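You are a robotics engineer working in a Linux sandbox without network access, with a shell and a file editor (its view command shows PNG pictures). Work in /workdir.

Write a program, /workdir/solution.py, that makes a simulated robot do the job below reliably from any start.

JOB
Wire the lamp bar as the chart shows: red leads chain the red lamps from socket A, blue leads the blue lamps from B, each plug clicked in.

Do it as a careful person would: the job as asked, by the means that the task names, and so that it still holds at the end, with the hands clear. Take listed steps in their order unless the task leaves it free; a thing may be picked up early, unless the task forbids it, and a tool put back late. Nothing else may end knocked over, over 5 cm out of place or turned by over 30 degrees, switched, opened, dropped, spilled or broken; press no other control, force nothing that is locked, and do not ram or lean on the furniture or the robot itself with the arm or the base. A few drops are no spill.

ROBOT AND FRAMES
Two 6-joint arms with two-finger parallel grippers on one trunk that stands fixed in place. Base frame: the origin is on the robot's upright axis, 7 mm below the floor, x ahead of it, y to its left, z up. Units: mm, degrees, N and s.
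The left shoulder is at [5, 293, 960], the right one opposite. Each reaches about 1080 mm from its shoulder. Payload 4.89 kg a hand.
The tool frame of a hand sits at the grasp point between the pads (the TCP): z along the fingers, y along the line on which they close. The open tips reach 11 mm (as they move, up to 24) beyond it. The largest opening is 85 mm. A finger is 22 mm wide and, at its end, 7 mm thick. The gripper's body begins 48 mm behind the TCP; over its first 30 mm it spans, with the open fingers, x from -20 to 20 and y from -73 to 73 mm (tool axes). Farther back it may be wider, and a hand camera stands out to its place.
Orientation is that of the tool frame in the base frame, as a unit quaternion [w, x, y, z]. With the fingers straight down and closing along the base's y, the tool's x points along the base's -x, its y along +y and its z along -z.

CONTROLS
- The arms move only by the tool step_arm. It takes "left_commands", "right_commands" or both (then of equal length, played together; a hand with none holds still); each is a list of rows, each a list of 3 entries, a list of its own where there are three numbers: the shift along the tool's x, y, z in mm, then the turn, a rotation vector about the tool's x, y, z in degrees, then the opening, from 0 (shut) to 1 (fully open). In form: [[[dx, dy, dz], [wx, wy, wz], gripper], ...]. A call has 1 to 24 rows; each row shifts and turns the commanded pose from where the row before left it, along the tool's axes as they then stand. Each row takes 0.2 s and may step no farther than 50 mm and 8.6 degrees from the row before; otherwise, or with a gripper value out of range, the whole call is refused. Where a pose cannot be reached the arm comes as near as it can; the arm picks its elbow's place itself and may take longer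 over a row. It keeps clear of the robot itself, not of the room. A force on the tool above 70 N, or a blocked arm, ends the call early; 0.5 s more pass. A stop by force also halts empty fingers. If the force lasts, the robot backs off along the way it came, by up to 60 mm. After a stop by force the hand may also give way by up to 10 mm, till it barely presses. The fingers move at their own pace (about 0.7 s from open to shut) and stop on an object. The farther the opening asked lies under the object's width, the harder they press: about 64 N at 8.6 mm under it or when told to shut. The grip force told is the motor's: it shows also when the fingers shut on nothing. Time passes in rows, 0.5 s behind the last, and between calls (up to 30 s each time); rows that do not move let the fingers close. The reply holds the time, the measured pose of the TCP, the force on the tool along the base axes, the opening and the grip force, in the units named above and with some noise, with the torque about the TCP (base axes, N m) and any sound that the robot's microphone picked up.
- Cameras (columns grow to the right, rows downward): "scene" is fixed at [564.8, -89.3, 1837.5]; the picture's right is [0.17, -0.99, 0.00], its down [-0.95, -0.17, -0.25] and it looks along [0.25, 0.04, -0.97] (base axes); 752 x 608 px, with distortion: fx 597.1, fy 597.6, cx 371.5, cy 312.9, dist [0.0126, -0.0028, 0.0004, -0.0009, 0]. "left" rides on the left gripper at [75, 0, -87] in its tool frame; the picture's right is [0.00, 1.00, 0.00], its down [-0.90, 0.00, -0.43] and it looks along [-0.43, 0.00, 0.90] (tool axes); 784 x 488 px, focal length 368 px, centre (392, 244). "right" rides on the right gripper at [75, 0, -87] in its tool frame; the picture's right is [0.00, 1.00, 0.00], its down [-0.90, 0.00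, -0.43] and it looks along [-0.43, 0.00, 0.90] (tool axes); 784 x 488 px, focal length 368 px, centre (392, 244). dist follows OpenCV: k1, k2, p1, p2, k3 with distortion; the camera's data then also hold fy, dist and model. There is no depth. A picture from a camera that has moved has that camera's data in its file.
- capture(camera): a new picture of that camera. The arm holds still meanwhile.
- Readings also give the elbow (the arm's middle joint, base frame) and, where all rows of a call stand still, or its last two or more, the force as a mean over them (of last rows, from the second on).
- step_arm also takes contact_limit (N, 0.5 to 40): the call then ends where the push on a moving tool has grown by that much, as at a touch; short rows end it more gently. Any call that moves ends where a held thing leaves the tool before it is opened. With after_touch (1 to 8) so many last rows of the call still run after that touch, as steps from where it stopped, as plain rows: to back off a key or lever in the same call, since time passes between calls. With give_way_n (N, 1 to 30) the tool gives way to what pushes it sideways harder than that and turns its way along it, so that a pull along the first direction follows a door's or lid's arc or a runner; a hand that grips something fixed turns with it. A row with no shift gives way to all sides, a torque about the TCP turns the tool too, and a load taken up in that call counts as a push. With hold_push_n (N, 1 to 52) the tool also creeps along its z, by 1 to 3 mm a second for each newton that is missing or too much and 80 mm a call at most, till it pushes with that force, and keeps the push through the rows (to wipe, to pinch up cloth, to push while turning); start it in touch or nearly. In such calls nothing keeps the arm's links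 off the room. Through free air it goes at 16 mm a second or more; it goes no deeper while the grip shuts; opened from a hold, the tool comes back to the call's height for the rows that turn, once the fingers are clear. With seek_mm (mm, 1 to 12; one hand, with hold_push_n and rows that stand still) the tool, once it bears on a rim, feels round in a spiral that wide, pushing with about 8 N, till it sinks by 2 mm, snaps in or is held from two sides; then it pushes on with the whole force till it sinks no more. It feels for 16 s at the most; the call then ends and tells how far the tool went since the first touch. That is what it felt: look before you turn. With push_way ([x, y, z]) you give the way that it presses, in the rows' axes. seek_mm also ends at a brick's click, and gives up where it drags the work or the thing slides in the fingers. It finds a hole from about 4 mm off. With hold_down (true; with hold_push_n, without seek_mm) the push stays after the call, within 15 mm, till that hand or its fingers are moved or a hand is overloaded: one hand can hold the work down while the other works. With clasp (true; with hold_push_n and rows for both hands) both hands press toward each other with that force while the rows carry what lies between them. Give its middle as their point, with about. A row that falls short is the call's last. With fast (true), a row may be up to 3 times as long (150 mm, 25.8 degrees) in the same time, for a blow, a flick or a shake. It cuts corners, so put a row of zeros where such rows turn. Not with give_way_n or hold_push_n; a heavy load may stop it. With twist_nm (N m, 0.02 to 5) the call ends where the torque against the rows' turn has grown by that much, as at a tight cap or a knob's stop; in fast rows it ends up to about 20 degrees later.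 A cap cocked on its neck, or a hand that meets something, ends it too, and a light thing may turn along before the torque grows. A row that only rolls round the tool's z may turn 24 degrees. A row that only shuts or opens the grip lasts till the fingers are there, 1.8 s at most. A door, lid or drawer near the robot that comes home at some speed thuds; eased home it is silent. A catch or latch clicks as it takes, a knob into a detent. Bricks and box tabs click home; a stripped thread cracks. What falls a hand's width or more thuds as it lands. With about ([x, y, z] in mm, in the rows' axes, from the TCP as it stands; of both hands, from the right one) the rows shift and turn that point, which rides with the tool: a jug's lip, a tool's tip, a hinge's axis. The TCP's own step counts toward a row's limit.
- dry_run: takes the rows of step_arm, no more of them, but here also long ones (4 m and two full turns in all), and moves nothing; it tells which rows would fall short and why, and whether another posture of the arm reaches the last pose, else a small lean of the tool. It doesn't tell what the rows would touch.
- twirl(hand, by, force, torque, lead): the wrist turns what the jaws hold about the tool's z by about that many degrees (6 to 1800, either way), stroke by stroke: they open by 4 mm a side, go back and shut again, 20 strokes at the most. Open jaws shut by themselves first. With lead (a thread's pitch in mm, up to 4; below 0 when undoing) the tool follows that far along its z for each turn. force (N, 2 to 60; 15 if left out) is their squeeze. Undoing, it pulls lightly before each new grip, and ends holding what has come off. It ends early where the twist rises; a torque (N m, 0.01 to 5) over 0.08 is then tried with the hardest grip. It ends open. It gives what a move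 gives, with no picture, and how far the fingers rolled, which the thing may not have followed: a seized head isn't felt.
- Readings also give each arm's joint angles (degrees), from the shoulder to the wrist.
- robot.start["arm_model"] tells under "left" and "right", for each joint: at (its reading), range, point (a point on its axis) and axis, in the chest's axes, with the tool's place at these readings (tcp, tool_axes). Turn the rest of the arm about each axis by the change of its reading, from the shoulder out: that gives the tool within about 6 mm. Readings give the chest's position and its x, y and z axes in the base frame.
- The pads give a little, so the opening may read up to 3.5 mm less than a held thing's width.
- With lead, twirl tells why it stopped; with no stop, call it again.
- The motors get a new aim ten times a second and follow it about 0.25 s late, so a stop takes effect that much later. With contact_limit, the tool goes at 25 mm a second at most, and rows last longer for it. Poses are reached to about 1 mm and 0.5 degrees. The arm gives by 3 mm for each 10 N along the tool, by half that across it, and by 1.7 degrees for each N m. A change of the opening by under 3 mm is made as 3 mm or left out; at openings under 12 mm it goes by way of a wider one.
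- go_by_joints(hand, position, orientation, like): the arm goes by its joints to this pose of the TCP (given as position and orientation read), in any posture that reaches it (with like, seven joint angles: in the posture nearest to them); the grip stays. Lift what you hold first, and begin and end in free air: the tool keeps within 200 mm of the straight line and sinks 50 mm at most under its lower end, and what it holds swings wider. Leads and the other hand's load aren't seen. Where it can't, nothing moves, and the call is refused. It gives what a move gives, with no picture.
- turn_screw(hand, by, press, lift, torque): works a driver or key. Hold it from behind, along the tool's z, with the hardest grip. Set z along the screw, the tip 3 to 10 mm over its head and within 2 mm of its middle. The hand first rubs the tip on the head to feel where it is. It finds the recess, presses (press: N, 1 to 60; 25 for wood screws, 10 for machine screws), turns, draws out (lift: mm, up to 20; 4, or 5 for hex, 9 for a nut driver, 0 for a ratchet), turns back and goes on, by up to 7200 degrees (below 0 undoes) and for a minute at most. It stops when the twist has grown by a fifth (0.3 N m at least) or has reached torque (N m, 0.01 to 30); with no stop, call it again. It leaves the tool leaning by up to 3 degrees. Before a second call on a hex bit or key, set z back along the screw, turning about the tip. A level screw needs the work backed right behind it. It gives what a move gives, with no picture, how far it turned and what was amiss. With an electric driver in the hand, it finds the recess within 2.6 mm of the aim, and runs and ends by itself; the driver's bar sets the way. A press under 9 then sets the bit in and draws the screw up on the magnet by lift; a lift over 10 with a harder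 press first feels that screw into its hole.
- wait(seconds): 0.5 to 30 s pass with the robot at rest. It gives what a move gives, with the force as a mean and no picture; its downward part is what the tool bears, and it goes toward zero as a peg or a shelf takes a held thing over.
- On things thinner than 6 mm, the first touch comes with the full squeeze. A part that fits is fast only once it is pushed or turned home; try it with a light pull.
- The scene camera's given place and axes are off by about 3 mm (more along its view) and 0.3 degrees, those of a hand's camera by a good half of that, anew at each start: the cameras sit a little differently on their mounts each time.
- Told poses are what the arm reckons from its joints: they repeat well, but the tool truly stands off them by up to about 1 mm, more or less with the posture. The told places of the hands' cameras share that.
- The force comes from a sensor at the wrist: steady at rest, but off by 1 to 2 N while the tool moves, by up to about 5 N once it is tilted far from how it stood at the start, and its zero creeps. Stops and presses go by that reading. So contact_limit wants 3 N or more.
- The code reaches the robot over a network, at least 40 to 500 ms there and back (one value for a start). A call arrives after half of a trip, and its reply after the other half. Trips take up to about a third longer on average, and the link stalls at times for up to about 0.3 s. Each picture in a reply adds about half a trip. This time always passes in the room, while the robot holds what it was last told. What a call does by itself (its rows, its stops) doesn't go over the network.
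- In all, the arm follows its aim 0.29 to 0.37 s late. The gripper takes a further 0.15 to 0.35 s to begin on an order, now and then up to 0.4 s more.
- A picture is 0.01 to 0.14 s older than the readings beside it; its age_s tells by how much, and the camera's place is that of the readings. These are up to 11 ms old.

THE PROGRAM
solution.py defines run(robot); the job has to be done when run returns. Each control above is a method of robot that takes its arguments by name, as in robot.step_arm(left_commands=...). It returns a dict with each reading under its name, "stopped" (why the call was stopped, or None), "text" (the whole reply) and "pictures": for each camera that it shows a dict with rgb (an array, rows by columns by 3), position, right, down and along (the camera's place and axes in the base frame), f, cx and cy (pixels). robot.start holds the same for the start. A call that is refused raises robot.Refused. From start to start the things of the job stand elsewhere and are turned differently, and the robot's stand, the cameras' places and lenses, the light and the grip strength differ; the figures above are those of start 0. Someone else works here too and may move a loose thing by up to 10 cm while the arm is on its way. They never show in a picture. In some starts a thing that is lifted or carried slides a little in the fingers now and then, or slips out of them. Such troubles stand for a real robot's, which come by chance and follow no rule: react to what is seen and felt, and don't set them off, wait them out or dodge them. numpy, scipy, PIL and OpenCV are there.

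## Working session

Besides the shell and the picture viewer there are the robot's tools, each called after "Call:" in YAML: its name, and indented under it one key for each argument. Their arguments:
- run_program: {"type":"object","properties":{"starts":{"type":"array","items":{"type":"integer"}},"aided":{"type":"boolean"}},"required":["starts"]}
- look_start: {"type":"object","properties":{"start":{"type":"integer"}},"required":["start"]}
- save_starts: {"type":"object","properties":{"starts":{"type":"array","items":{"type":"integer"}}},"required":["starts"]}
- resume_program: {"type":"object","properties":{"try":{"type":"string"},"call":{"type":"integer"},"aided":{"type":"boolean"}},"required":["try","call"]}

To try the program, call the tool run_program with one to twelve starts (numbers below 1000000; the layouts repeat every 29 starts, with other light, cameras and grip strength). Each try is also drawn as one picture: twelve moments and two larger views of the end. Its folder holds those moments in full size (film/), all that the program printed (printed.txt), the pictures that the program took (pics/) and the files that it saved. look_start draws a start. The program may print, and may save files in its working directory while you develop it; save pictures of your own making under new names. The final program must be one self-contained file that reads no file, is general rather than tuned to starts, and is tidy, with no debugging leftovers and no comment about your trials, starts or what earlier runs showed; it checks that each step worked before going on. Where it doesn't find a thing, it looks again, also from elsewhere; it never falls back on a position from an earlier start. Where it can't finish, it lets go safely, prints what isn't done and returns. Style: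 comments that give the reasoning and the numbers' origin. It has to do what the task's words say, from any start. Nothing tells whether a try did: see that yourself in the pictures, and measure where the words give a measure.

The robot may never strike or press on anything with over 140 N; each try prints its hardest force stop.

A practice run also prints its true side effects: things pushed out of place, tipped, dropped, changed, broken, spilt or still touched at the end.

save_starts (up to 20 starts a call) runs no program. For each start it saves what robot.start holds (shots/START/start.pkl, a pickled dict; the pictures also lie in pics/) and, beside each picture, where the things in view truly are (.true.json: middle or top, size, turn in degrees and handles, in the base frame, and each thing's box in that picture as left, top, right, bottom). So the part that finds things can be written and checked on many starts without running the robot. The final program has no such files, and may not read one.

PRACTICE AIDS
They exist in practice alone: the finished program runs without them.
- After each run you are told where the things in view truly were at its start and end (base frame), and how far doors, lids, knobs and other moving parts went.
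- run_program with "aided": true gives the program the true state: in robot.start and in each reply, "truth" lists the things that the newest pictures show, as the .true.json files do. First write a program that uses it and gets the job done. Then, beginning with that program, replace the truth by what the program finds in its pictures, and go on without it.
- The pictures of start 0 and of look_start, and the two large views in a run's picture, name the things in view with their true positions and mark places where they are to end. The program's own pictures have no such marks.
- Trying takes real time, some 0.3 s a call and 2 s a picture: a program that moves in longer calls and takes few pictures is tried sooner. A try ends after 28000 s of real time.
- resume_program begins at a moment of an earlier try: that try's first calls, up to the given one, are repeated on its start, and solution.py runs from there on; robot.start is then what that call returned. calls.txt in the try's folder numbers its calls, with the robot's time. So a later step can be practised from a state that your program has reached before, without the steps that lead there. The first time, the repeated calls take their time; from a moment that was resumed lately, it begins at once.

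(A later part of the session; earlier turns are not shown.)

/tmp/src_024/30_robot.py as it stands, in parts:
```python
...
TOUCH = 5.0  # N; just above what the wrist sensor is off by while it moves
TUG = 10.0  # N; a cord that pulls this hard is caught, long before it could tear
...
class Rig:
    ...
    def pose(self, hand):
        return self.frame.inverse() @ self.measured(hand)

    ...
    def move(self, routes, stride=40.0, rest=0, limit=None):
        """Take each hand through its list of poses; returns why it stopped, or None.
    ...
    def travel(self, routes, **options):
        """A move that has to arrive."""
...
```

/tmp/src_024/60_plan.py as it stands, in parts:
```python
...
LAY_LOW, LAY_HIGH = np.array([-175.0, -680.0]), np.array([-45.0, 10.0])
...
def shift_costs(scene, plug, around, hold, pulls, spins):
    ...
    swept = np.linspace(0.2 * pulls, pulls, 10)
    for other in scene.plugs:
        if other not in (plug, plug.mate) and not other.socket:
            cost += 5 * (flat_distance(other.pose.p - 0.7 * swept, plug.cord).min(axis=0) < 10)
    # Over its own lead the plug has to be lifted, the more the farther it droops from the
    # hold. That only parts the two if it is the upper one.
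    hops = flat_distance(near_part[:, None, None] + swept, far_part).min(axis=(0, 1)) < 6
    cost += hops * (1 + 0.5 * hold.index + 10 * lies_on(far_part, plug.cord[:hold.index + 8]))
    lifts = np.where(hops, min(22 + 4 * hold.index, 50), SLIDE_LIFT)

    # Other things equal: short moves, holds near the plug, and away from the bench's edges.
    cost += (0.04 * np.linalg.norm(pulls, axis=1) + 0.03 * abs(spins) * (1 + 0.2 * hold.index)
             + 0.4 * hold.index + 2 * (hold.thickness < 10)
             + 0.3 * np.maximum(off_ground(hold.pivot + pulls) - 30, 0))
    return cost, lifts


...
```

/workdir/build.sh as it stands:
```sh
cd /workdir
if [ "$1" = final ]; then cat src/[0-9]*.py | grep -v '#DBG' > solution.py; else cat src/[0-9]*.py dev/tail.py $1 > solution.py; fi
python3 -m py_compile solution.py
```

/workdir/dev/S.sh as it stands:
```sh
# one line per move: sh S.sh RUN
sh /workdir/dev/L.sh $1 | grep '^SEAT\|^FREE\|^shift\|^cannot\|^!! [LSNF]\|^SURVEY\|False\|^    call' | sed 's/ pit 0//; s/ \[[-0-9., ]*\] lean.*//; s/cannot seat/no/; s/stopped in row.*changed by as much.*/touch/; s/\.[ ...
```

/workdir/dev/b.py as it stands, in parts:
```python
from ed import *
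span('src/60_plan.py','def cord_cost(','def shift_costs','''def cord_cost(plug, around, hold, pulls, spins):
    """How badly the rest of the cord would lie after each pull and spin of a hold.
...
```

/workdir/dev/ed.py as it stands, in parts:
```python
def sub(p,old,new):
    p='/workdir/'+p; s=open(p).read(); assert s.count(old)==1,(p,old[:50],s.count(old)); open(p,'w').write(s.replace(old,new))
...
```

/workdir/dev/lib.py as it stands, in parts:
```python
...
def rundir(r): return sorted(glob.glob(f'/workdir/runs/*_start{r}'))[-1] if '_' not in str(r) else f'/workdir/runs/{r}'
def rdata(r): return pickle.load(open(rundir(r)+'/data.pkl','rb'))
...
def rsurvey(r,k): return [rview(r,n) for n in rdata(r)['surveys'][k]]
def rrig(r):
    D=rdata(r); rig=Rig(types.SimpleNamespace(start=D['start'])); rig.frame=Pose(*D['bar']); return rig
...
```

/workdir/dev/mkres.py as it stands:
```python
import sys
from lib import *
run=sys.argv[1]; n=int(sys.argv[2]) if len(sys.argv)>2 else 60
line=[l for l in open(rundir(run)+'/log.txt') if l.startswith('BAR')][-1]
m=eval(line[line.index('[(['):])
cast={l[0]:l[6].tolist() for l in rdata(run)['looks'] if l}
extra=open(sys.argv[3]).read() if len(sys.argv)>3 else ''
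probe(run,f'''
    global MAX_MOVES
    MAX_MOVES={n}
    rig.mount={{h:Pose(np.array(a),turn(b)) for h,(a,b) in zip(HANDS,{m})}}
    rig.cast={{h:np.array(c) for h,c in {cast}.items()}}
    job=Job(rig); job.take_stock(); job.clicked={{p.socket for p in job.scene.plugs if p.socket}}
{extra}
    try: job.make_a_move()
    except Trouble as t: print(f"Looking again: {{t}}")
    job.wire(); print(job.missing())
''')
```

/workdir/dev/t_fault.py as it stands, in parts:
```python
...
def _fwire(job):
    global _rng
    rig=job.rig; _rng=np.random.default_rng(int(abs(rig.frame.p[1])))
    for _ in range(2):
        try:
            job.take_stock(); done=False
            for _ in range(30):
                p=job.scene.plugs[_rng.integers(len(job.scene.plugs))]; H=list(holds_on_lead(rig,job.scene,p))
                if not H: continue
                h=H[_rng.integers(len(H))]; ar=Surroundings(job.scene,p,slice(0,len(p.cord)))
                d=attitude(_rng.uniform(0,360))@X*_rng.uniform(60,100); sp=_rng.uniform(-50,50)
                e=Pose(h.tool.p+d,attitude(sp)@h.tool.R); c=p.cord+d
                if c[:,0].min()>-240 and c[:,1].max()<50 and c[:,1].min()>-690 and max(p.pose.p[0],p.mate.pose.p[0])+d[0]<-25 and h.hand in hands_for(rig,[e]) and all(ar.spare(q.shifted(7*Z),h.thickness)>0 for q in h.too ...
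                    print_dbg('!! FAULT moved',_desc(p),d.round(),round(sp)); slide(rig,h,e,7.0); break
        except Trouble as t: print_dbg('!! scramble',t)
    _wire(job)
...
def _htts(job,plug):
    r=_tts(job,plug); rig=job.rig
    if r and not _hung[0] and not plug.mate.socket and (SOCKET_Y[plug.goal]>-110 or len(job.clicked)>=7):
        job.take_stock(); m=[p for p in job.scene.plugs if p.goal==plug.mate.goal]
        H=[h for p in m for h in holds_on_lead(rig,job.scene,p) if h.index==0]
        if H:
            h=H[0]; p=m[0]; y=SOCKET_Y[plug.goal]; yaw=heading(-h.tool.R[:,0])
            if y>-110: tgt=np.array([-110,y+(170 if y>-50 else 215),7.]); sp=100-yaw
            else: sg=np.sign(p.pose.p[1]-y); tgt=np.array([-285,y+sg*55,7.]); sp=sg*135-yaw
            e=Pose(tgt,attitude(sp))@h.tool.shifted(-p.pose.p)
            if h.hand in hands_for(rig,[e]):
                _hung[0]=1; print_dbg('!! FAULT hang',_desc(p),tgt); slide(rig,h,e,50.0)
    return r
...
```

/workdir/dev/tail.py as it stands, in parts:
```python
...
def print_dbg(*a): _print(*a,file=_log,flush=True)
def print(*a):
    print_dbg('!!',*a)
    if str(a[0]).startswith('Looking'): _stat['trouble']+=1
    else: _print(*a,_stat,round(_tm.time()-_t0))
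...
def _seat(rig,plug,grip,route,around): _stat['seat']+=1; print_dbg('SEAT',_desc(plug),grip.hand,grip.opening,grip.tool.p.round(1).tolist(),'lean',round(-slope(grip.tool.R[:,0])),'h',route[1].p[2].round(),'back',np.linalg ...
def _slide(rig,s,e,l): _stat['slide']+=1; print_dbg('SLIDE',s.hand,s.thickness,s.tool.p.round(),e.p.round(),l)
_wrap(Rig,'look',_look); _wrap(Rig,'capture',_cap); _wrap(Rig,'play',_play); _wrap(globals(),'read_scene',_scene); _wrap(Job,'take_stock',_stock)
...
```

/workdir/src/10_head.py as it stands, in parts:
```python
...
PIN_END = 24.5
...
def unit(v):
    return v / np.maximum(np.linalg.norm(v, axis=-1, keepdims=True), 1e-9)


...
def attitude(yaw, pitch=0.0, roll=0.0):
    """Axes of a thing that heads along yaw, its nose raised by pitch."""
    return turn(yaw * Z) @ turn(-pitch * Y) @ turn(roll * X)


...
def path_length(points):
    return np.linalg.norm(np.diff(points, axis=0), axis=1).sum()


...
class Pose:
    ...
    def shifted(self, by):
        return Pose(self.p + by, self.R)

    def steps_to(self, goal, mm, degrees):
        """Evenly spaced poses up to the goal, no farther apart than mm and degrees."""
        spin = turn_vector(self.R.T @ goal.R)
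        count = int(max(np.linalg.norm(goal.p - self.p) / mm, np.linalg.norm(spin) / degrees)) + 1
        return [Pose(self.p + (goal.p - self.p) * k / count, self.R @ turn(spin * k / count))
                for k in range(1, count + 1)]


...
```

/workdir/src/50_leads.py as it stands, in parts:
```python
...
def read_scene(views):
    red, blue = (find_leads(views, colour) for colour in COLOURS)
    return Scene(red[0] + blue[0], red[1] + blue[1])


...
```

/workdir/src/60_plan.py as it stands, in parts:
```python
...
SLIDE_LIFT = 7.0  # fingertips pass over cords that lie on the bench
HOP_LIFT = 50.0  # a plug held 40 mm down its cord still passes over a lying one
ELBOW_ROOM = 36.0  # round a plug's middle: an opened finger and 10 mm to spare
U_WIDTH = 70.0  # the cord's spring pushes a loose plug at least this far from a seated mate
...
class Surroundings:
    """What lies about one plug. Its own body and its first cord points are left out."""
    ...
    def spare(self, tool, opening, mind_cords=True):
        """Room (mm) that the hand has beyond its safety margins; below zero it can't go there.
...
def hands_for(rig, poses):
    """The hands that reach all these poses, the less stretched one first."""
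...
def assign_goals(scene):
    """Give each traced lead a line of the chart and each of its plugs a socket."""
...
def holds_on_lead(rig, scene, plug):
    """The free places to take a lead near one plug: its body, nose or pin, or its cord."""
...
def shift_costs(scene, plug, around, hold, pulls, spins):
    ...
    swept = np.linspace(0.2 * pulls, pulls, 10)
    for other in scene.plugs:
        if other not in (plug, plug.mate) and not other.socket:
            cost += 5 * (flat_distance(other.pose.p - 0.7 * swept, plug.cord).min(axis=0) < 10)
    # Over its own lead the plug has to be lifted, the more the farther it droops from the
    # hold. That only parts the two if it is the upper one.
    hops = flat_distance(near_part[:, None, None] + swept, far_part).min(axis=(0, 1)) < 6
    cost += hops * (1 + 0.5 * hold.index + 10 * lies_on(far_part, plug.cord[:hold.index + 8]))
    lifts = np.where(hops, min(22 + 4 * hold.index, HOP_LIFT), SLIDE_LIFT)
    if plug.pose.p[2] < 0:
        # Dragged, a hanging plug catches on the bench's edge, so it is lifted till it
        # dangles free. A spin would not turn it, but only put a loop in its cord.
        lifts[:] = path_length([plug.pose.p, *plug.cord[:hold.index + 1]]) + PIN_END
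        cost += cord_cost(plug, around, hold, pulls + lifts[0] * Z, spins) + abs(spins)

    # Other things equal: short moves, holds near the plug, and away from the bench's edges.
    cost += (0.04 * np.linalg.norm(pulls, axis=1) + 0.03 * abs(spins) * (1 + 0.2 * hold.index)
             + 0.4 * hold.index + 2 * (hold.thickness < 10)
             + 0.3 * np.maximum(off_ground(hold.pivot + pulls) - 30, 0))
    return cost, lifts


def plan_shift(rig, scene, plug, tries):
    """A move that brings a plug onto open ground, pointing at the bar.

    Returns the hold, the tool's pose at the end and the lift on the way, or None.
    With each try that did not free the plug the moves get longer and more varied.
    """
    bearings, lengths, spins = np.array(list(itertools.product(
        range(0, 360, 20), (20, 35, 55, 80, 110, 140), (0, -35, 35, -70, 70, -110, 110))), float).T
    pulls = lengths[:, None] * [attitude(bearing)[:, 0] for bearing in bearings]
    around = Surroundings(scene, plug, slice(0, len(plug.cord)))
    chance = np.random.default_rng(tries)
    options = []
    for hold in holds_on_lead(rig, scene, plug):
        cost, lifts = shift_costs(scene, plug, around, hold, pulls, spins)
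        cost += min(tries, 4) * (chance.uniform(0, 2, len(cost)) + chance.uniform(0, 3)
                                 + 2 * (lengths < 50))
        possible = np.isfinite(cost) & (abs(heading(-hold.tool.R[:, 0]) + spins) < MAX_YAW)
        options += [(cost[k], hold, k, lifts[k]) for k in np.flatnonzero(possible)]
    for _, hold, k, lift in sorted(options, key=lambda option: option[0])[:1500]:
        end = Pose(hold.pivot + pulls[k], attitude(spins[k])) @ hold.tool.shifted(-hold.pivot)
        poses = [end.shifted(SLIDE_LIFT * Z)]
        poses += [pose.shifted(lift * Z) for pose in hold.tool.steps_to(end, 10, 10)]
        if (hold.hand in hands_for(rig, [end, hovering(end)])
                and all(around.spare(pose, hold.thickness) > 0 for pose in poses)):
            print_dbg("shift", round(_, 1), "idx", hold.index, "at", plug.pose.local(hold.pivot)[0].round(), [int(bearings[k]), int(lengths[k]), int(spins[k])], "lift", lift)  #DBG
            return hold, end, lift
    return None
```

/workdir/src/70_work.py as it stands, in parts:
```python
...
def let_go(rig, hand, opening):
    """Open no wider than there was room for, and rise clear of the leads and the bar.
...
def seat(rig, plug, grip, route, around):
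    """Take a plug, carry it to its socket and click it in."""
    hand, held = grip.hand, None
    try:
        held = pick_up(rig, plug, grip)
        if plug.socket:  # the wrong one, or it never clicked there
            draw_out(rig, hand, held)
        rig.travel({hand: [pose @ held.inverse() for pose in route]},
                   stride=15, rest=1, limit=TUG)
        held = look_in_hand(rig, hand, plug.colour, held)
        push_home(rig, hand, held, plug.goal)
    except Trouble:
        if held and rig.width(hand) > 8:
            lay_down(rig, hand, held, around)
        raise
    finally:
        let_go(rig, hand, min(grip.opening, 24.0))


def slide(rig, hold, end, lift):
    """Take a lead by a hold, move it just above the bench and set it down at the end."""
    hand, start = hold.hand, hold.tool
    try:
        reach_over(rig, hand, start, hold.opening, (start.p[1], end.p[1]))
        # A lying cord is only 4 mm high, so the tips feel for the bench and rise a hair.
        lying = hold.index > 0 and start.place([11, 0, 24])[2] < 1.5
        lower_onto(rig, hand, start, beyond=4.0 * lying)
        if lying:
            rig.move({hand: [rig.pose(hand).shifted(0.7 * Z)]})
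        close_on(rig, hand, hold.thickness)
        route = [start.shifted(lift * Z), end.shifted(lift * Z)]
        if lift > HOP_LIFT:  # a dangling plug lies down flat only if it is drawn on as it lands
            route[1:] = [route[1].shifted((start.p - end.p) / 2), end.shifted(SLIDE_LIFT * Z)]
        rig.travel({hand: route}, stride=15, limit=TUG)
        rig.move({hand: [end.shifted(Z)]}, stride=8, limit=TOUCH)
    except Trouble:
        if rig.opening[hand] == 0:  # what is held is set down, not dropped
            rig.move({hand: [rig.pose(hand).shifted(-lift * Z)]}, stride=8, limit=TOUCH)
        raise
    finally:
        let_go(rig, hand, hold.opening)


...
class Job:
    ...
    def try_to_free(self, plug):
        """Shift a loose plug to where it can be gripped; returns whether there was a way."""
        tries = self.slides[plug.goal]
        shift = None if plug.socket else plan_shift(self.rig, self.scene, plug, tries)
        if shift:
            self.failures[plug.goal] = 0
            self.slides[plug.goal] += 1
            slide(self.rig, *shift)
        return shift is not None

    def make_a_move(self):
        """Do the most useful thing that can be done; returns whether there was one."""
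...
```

```bash
cd /workdir/dev; python3 - <<'E'
from ed import *
f='src/60_plan.py'
span(f,'''    if plug.pose.p[2] < 0:
        # Dragged''','''
    # Other things equal: short moves''','')
sub(f,'HOP_LIFT), SLIDE','50), SLIDE')
sub(f,'''HOP_LIFT = 50.0  # a plug held 40 mm down its cord still passes over a lying one
''','')
sub(f,'''    Returns the hold, the tool's pose at the end and the lift on the way, or None.
    With each try that did not free the plug the moves get longer and more varied.
''','''    Returns the hold and the tool's route, or None. With each try that did not free
    the plug the moves get longer and more varied.
''')
sub(f,'''            return hold, end, lift
    return None
''','''            return hold, [hold.tool.shifted(lift * Z), end.shifted(lift * Z), end.shifted(Z)]
    return None


def plan_haul(rig, scene, plug, tries):
    """A hold and a route that bring a hanging plug back onto the bench, or None.

    Dragged, its shoulder would catch under the bench's edge. So the cord is swung out,
    lifted till the plug dangles free, and drawn on as the plug lands, which lays it flat.
    """
    around = Surroundings(scene, plug, slice(0, len(plug.cord)))
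    place = plug.pose.p[:2]
    outward = np.append(unit(place - np.clip(place, LAY_LOW, LAY_HIGH)), 0)
    holds = list(holds_on_lead(rig, scene, plug))[tries % 3:]
    for hold, share, bearing in itertools.product(holds, (1.3, 1.1, 0.9), (0, 20, -20, 40, -40)):
        dangling = path_length([plug.pose.p, *plug.cord[:hold.index + 1]]) + PIN_END
        out = ((plug.pose.p - hold.pivot) @ outward + 15) * outward
        pull = -share * dangling * attitude(bearing) @ outward
        # The cord is let go 40 mm up, above the other leads; the plug is down by then.
        steps = [out + 20 * Z, out + dangling * Z, 0.65 * pull + dangling * Z, pull + 40 * Z]
        route = [hold.tool.shifted(step) for step in steps]
        poses = [pose for a, b in zip(route, route[1:]) for pose in a.steps_to(b, 10, 10)]
        span = np.linalg.norm(hold.pivot + steps - plug.cord[-1], axis=1).max()
        taut = plug.mate and plug.mate.socket and span > path_length(plug.cord[hold.index:]) - 15
        if (not taut and hold.hand in hands_for(rig, route)
                and all(around.spare(pose, hold.thickness) > 0 for pose in poses)):
            print_dbg("haul", hold.index, round(dangling), share, bearing)  #DBG
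            return hold, route
    return None
''')
f='src/70_work.py'
sub(f,'''def slide(rig, hold, end, lift):
    """Take a lead by a hold, move it just above the bench and set it down at the end."""''','''def slide(rig, hold, route):
    """Take a lead by a hold and move it along a route, whose last leg sets it down."""''')
sub(f,'(start.p[1], end.p[1])','(start.p[1], route[-1].p[1])')
span(f,'''        route = [start.shifted(lift * Z), end.shifted(lift * Z)]''','''        raise
    finally:
        let_go(rig, hand, hold.opening)''','''        rig.travel({hand: route[:-1]}, stride=15, limit=TUG)
        rig.move({hand: route[-1:]}, stride=8, limit=TOUCH)
    except Trouble:
        if rig.opening[hand] == 0:  # what is held is set down, not dropped
            tool = rig.pose(hand)
            rig.move({hand: [tool.shifted((start.p[2] - tool.p[2]) * Z)]}, stride=8, limit=TOUCH)
''')
sub(f,'''        tries = self.slides[plug.goal]
        shift = None if plug.socket else plan_shift(self.rig, self.scene, plug, tries)
''','''        if plug.socket:
            return False
        case = self.rig, self.scene, plug, self.slides[plug.goal]
        shift = (plug.pose.p[2] < 0 and plan_haul(*case)) or plan_shift(*case)
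''')
sub('dev/tail.py',"def _slide(rig,s,e,l): _stat['slide']+=1; print_dbg('SLIDE',s.hand,s.thickness,s.tool.p.round(),e.p.round(),l)","def _slide(rig,s,r): _stat['slide']+=1; print_dbg('SLIDE',s.hand,s.thickness,s.tool.p.round(),r[-1].p.round())")
s=open('t_fault.py').read().replace("slide(rig,h,e,7.0)","slide(rig,h,[h.tool.shifted(7*Z),e.shifted(7*Z),e.shifted(Z)])").replace("slide(rig,h,e,50.0)","slide(rig,h,[h.tool.shifted(50*Z),e.shifted(50*Z),e.shifted(Z)])")
open('t_fault.py','w').write(s)
E
python3 - <<'E' 2>&1 | tail -20
import lib
from lib import *
lib.seat=lambda *a:print('seat',a[1].goal); lib.slide=lambda *a:None
for r,k in (('024_start609',48),('024_start609',6),('024_start642',8),('024_start710',6)):
    job=Job(rrig(r)); job.scene=read_scene(rsurvey(r,k)); assign_goals(job.scene); job.clicked={p.socket for p in job.scene.plugs}
    job.make_a_move()
E
python3 mkres.py 024_start609 2; cd ..; sh build.sh dev/t_probe.py
```

```text
cannot seat 1 IN grip
shift 22.7 idx 9 at -28.0 [260, 55, -110] lift 50.0
cannot seat 1 IN grip
haul 6 140 1.3 0
cannot seat 1 IN grip
haul 3 133 1.3 0
cannot seat 2 IN grip
shift 20.6 idx 9 at -34.0 [240, 110, -110] lift 7.0
```

Call:
resume_program:
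  try: "024_start609"
  call: 108

```text
start 609: the program ran to its end; ended at 516 s after 138 calls; force stops 0; side effects: none; picture: runs/026_start609/film.png
truly, at the start (base frame, mm): red plug lead middle [684.0, 162.0, 752.0]; red barrel plug middle [782.0, 128.0, 754.0], turned -120.0 degrees; red barrel plug middle [729.0, 103.0, 754.0], turned -110.0 degrees; red plug lead middle [729.0, -60.0, 752.0]; red barrel plug middle [816.0, -14.0, 754.0], turned -79.0 degrees; red barrel plug middle [811.0, -72.0, 754.0], turned -69.0 degrees; red plug lead middle [738.0, -308.0, 750.0]; red barrel plug middle [788.0, -241.0, 754.0], turned -74.0 degrees; red barrel plug middle [829.0, -285.0, 754.0], turned -39.0 degrees; blue plug lead middle [720.0, 126.0, 750.0]; blue barrel plug middle [808.0, 157.0, 754.0], turned -98.0 degrees; blue barrel plug middle [801.0, 99.0, 754.0], turned -86.0 degrees; blue plug lead middle [727.0, -120.0, 750.0]; blue barrel plug middle [816.0, -131.0, 754.0], turned -113.0 degrees; blue barrel plug middle [802.0, -159.0, 754.0], turned -99.0 degrees; blue plug lead middle [664.0, -475.0, 750.0]
truly, at the end (base frame, mm): red plug lead middle [789.0, 259.0, 762.0]; red barrel plug middle [885.0, 216.0, 782.0], turned -96.0 degrees; red barrel plug middle [774.0, 293.0, 700.0], turned 30.0 degrees; red plug lead middle [671.0, -126.0, 751.0]; red barrel plug middle [740.0, -61.0, 754.0], turned -63.0 degrees; red barrel plug middle [761.0, -123.0, 754.0], turned -64.0 degrees; red plug lead middle [738.0, -310.0, 750.0]; red barrel plug middle [791.0, -246.0, 754.0], turned -74.0 degrees; blue plug lead middle [719.0, 126.0, 750.0]; blue barrel plug middle [808.0, 157.0, 754.0], turned -96.0 degrees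; blue barrel plug middle [801.0, 99.0, 754.0], turned -89.0 degrees; blue plug lead middle [704.0, -171.0, 750.0]; blue barrel plug middle [810.0, -136.0, 754.0], turned -85.0 degrees; blue barrel plug middle [763.0, -234.0, 754.0], turned -96.0 degrees; blue plug lead middle [664.0, -475.0, 750.0]; blue barrel plug middle [716.0, -395.0, 754.0], turned -53.0 degrees
['red lead A - 1 IN', 'red lead 1 OUT - 3 IN', 'red lead 3 OUT - 5 IN', 'blue lead B - 2 IN', 'blue lead 2 OUT - 4 IN', 'blue lead 4 OUT - 6 IN'] {'seat': 0, 'slide': 3, 'trouble': 2, 'extra': 8} 328
```

```bash
cd /workdir; grep -v '^      \.\|^SURVEY\|^  look\|^cannot' runs/026_start609/log.txt | grep -v 'w [16][0-9]\.' | sed 's/ flaw.*goal//; s/stopped in row.*changed by as much.*/touch/' | cut -c1-110; cd dev; python3 - <<'E' 2>&1 | tail -5
from lib import *
r='026_start609'
F=sorted(glob.glob(rundir(r)+'/pics/*.png'),key=lambda f:int(f.split('/')[-1].split('_')[0])); print(len(F),len(rdata(r)['looks']))
F=F[-72:]
ims=[cv2.resize(cv2.imread(F[k*18+8])[::-1,::-1][40:290,230:530],(320,267)) for k in range(4)]
cv2.imwrite('/workdir/v/a.png',np.hstack(ims))
E
```

```text
shift 22.2 idx 9 at -40.0 [260, 110, -70] lift 7.0
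FREE red  [-91.3, 58.8, -92.3] yaw 24 pit 0 1 IN True
SLIDE left 4.0 [-131.   48.   35.] [-150.  -60.   36.]
    call 31 291.8 left [-130.3, 49.2, 35.2] F [0.3, 0.6, -0.1] w 2.4   
    call 32 296.5 left [-143.5, -25.9, 39.9] F [2.5, 5.2, -0.8] w 2.4  touch
    call 33 297.6 left [-143.9, -26.2, 35.5] F [0.9, 4.1, -0.4] w 2.4   
!! Looking again: touch
shift 34.4 idx 9 at -31.0 [240, 80, -110] lift 7.0
FREE red  [-129.1, 64.1, -78.1] yaw 82 pit 0 1 IN True
SLIDE left 4.0 [-137.   34.   42.] [-177.  -36.   43.]
    call 68 374.7 left [-136.2, 33.6, 41.9] F [0.1, 0.2, -0.2] w 2.4   
    call 69 379.3 left [-173.2, -29.0, 48.9] F [1.0, 1.1, -1.4] w 2.4  touch
    call 70 380.6 left [-173.2, -29.2, 41.9] F [0.4, 1.0, -0.5] w 2.4   
!! Looking again: touch
shift 39.9 idx 9 at -31.0 [260, 20, -110] lift 7.0
FREE red  [-147.9, 64.0, -77.3] yaw 109 pit 0 1 IN True
SLIDE left 4.0 [-148.   32.   38.] [-151.   12.   39.]
    call 105 455.9 left [-147.8, 31.6, 38.6] F [-0.0, 0.5, 0.9] w 2.9   
    call 106 459.9 left [-150.8, 11.9, 45.2] F [-0.3, 0.7, -0.2] w 2.9   
    call 107 461.2 left [-151.0, 12.0, 39.2] F [0.3, 0.3, 1.0] w 2.9   
!! ['red lead A - 1 IN', 'red lead 1 OUT - 3 IN', 'red lead 3 OUT - 5 IN', 'blue lead B - 2 IN', 'blue lead 2 
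72 72
```

View /workdir/v/a.png

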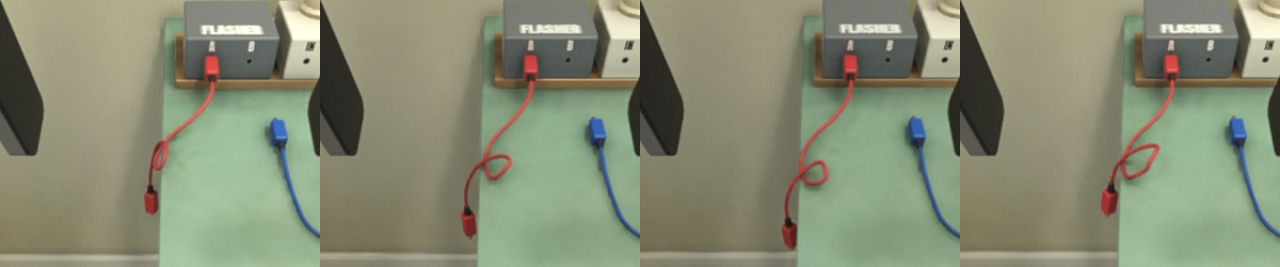

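```bash
cd /workdir/dev; python3 - <<'E'
from ed import *
f='src/60_plan.py'
span(f,'''    for hold, share, bearing in itertools.product(holds''','''            return hold, route
''','''    for hold, bearing in itertools.product(holds, (0, 20, -20, 40, -40, 60, -60)):
        dangling = path_length([plug.pose.p, *plug.cord[:hold.index + 1]])
        out = ((plug.pose.p - hold.pivot) @ outward + 25) * outward
        pull = -(dangling + 65) * attitude(bearing) @ outward
        # The cord is let go 40 mm up, above the other leads; the plug is down by then.
        steps = np.array([out, out, 0.65 * pull, pull]) + np.outer([20, dangling, dangling, 40], Z)
        if plug.mate and plug.mate.socket:  # the rest of the cord is a tether; its bends take 25 mm
            spans = hold.pivot + steps - plug.cord[-1]
            excess = np.linalg.norm(spans, axis=1) - path_length(plug.cord[hold.index:]) + 25
            steps -= unit(spans) * np.maximum(excess, 0)[:, None]
        route = [hold.tool.shifted(step) for step in steps]
        poses = [pose for a, b in zip(route, route[1:]) for pose in a.steps_to(b, 10, 10)]
        if (hold.hand in hands_for(rig, route)
                and all(around.spare(pose, hold.thickness) > 0 for pose in poses)):
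            print_dbg("haul", hold.index, round(dangling), bearing, (hold.pivot + steps).round().tolist())  #DBG
''')
E
python3 - <<'E' 2>&1 | grep -v cannot
import lib
from lib import *
lib.seat=lambda *a:print('seat',a[1].goal); lib.slide=lambda *a:None
for r,k in (('024_start609',48),('024_start609',6),('024_start642',8),('024_start710',6)):
    job=Job(rrig(r)); job.scene=read_scene(rsurvey(r,k)); assign_goals(job.scene); job.clicked={p.socket for p in job.scene.plugs}
    job.make_a_move()
E
cat > H.sh <<'E'
grep '^haul\|^shift\|^FREE\|^SEAT\|^pressed\|^!! L' /workdir/runs/$1/log.txt | sed 's/ flaw.*goal//; s/stopped in row.*changed by as much.*/touch/' | cut -c1-130
E
cd ..; sh build.sh dev/t_probe.py
```

```text
haul 9 115 0 [[-122.0, 88.0, 44.0], [-117.0, 83.0, 133.0], [-119.0, -77.0, 136.0], [-113.0, -127.0, 61.0]]
haul 6 115 0 [[-111.0, 86.0, 36.0], [-111.0, 86.0, 131.0], [-111.0, -67.0, 131.0], [-110.0, -129.0, 55.0]]
haul 3 109 0 [[-108.0, 81.0, 39.0], [-108.0, 81.0, 128.0], [-108.0, -66.0, 128.0], [-108.0, -127.0, 59.0]]
haul 7 103 0 [[-110.0, 84.0, 49.0], [-106.0, 75.0, 126.0], [-110.0, -73.0, 132.0], [-110.0, -132.0, 69.0]]
```

Call:
resume_program:
  try: "024_start609"
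  call: 108

```text
start 609: the program ran to its end; ended at 441 s after 103 calls; force stops 0; side effects: none; picture: runs/027_start609/film.png
truly, at the start (base frame, mm): red plug lead middle [684.0, 162.0, 752.0]; red barrel plug middle [782.0, 128.0, 754.0], turned -120.0 degrees; red barrel plug middle [729.0, 103.0, 754.0], turned -110.0 degrees; red plug lead middle [729.0, -60.0, 752.0]; red barrel plug middle [816.0, -14.0, 754.0], turned -79.0 degrees; red barrel plug middle [811.0, -72.0, 754.0], turned -69.0 degrees; red plug lead middle [738.0, -308.0, 750.0]; red barrel plug middle [788.0, -241.0, 754.0], turned -74.0 degrees; red barrel plug middle [829.0, -285.0, 754.0], turned -39.0 degrees; blue plug lead middle [720.0, 126.0, 750.0]; blue barrel plug middle [808.0, 157.0, 754.0], turned -98.0 degrees; blue barrel plug middle [801.0, 99.0, 754.0], turned -86.0 degrees; blue plug lead middle [727.0, -120.0, 750.0]; blue barrel plug middle [816.0, -131.0, 754.0], turned -113.0 degrees; blue barrel plug middle [802.0, -159.0, 754.0], turned -99.0 degrees; blue plug lead middle [664.0, -475.0, 750.0]
truly, at the end (base frame, mm): red plug lead middle [798.0, 155.0, 770.0]; red barrel plug middle [885.0, 215.0, 783.0], turned -93.0 degrees; red barrel plug middle [875.0, 111.0, 782.0], turned -96.0 degrees; red plug lead middle [671.0, -126.0, 751.0]; red barrel plug middle [740.0, -61.0, 754.0], turned -63.0 degrees; red barrel plug middle [761.0, -123.0, 754.0], turned -64.0 degrees; red plug lead middle [738.0, -310.0, 750.0]; red barrel plug middle [791.0, -246.0, 754.0], turned -74.0 degrees; red barrel plug middle [829.0, -285.0, 754.0], turned -39.0 degrees; blue plug lead middle [765.0, 52.0, 761.0]; blue barrel plug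 middle [813.0, 151.0, 754.0], turned -51.0 degrees; blue barrel plug middle [865.0, 17.0, 783.0], turned -96.0 degrees; blue plug lead middle [704.0, -171.0, 750.0]; blue barrel plug middle [810.0, -136.0, 754.0], turned -85.0 degrees; blue barrel plug middle [763.0, -234.0, 754.0], turned -96.0 degrees; blue plug lead middle [664.0, -475.0, 750.0]
['red lead 1 OUT - 3 IN', 'red lead 3 OUT - 5 IN', 'blue lead B - 2 IN', 'blue lead 2 OUT - 4 IN', 'blue lead 4 OUT - 6 IN'] {'seat': 2, 'slide': 1, 'trouble': 0, 'extra': 2} 244
```

```bash
cd /workdir/dev; sh H.sh 027_start609; python3 mkres.py 024_start710 2; cd ..; sh build.sh dev/t_probe.py
```

```text
haul 6 121 0 [[-113.0, 84.0, 39.0], [-109.0, 79.0, 134.0], [-112.0, -71.0, 138.0], [-106.0, -124.0, 57.0]]
SEAT blue [-88.0, -124.6, 7.0] yaw 7 pit 0 2 IN left 24 [-5.5, 0.0, 19.7] lean 10 h 36.0 back 3.0
pressed 2 IN True 20.0 sunk 4.9 off [13.   0.  -0.3]
SEAT red  [-110.6, 13.5, 13.6] yaw 105 pit -34 1 IN left 24 [-11.2, 0.0, 20.6] lean 24 h 36.0 back 3.0
pressed 1 IN True 20.0 sunk 6.3 off [15.9 -0.1 -0.5]
```

Call:
resume_program:
  try: "024_start710"
  call: 109

```text
start 710: the program ran to its end; ended at 392 s after 103 calls; force stops 0; side effects: none; picture: runs/028_start710/film.png
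truly, at the start (base frame, mm): red plug lead middle [705.0, 315.0, 744.0]; red barrel plug middle [780.0, 373.0, 748.0], turned -80.0 degrees; red barrel plug middle [800.0, 278.0, 748.0], turned -89.0 degrees; red plug lead middle [709.0, 97.0, 744.0]; red barrel plug middle [798.0, 121.0, 748.0], turned -95.0 degrees; red barrel plug middle [793.0, 56.0, 748.0], turned -95.0 degrees; red plug lead middle [712.0, -127.0, 744.0]; red barrel plug middle [780.0, -85.0, 748.0], turned -95.0 degrees; red barrel plug middle [804.0, -113.0, 748.0], turned -60.0 degrees; blue plug lead middle [673.0, 163.0, 746.0]; blue barrel plug middle [743.0, 225.0, 748.0], turned -78.0 degrees; blue barrel plug middle [761.0, 167.0, 749.0], turned -57.0 degrees; blue plug lead middle [687.0, -42.0, 744.0]; blue barrel plug middle [767.0, -11.0, 748.0], turned -77.0 degrees; blue barrel plug middle [777.0, -44.0, 748.0], turned -78.0 degrees; blue plug lead middle [680.0, -217.0, 744.0]
truly, at the end (base frame, mm): red plug lead middle [705.0, 316.0, 744.0]; red barrel plug middle [780.0, 375.0, 748.0], turned -78.0 degrees; red barrel plug middle [800.0, 278.0, 748.0], turned -90.0 degrees; red plug lead middle [752.0, 132.0, 766.0]; red barrel plug middle [831.0, 207.0, 777.0], turned -90.0 degrees; red barrel plug middle [831.0, 59.0, 777.0], turned -90.0 degrees; red plug lead middle [736.0, -151.0, 744.0]; red barrel plug middle [800.0, -91.0, 748.0], turned -75.0 degrees; red barrel plug middle [808.0, -112.0, 748.0], turned -37.0 degrees; blue plug lead middle [726.0, 291.0, 767.0]; blue barrel plug middle [831.0, 311.0, 777.0], turned -90.0 degrees; blue barrel plug middle [752.0, 346.0, 753.0], turned 48.0 degrees; blue plug lead middle [704.0, -91.0, 744.0]; blue barrel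 plug middle [755.0, -18.0, 748.0], turned -39.0 degrees; blue barrel plug middle [778.0, -46.0, 748.0], turned -44.0 degrees; blue plug lead middle [690.0, -189.0, 746.0]
['red lead A - 1 IN', 'red lead 3 OUT - 5 IN', 'blue lead B - 2 IN', 'blue lead 2 OUT - 4 IN', 'blue lead 4 OUT - 6 IN'] {'seat': 2, 'slide': 1, 'trouble': 0, 'extra': 2} 421
```

```bash
cd /workdir/dev; sh H.sh 028_start710; cd ..; sh build.sh final; awk 'length>100{print FNR": "length}' solution.py; grep -c DBG solution.py; grep -n -i 'print_dbg\|trial\|start [0-9]\|run [0-9]\|open(' solution.py; sed -n '/^def shift_costs/,/^def plan_shift/p' solution.py | grep -n hang
```

```text
haul 7 103 0 [[-110.0, 85.0, 47.0], [-105.0, 77.0, 124.0], [-110.0, -72.0, 130.0], [-110.0, -131.0, 67.0]]
SEAT red  [-47.4, -231.9, 7.0] yaw -6 pit 0 1 OUT left 24 [-5.5, 0.0, 19.7] lean 10 h 36.0 back 3.0
pressed 1 OUT True 20.0 sunk 6.9 off [14.2 -0.   0.4]
SEAT red  [-51.9, -293.0, 7.0] yaw -37 pit 0 3 IN left 24 [-5.5, 0.0, 19.7] lean 10 h 36.0 back 3.0
pressed 3 IN True 20.0 sunk 6.3 off [13.5 -0.1  0. ]
0
696:                   key=lambda trial: np.sum(misses(values + trial) ** 2))
14:    arm = arm + unit(arm * [1, 1, 0]) * max(-plug.pose.p[2], 0)  # what hangs has to come up first
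```

```bash
cd /workdir; sh build.sh final; cp solution.py /tmp/final_a.py; cp -r src /tmp/src_029; md5sum solution.py; wc -l solution.py
```

```text
e941297e7aaf15797c060a750359e99f  solution.py
1734 solution.py
```

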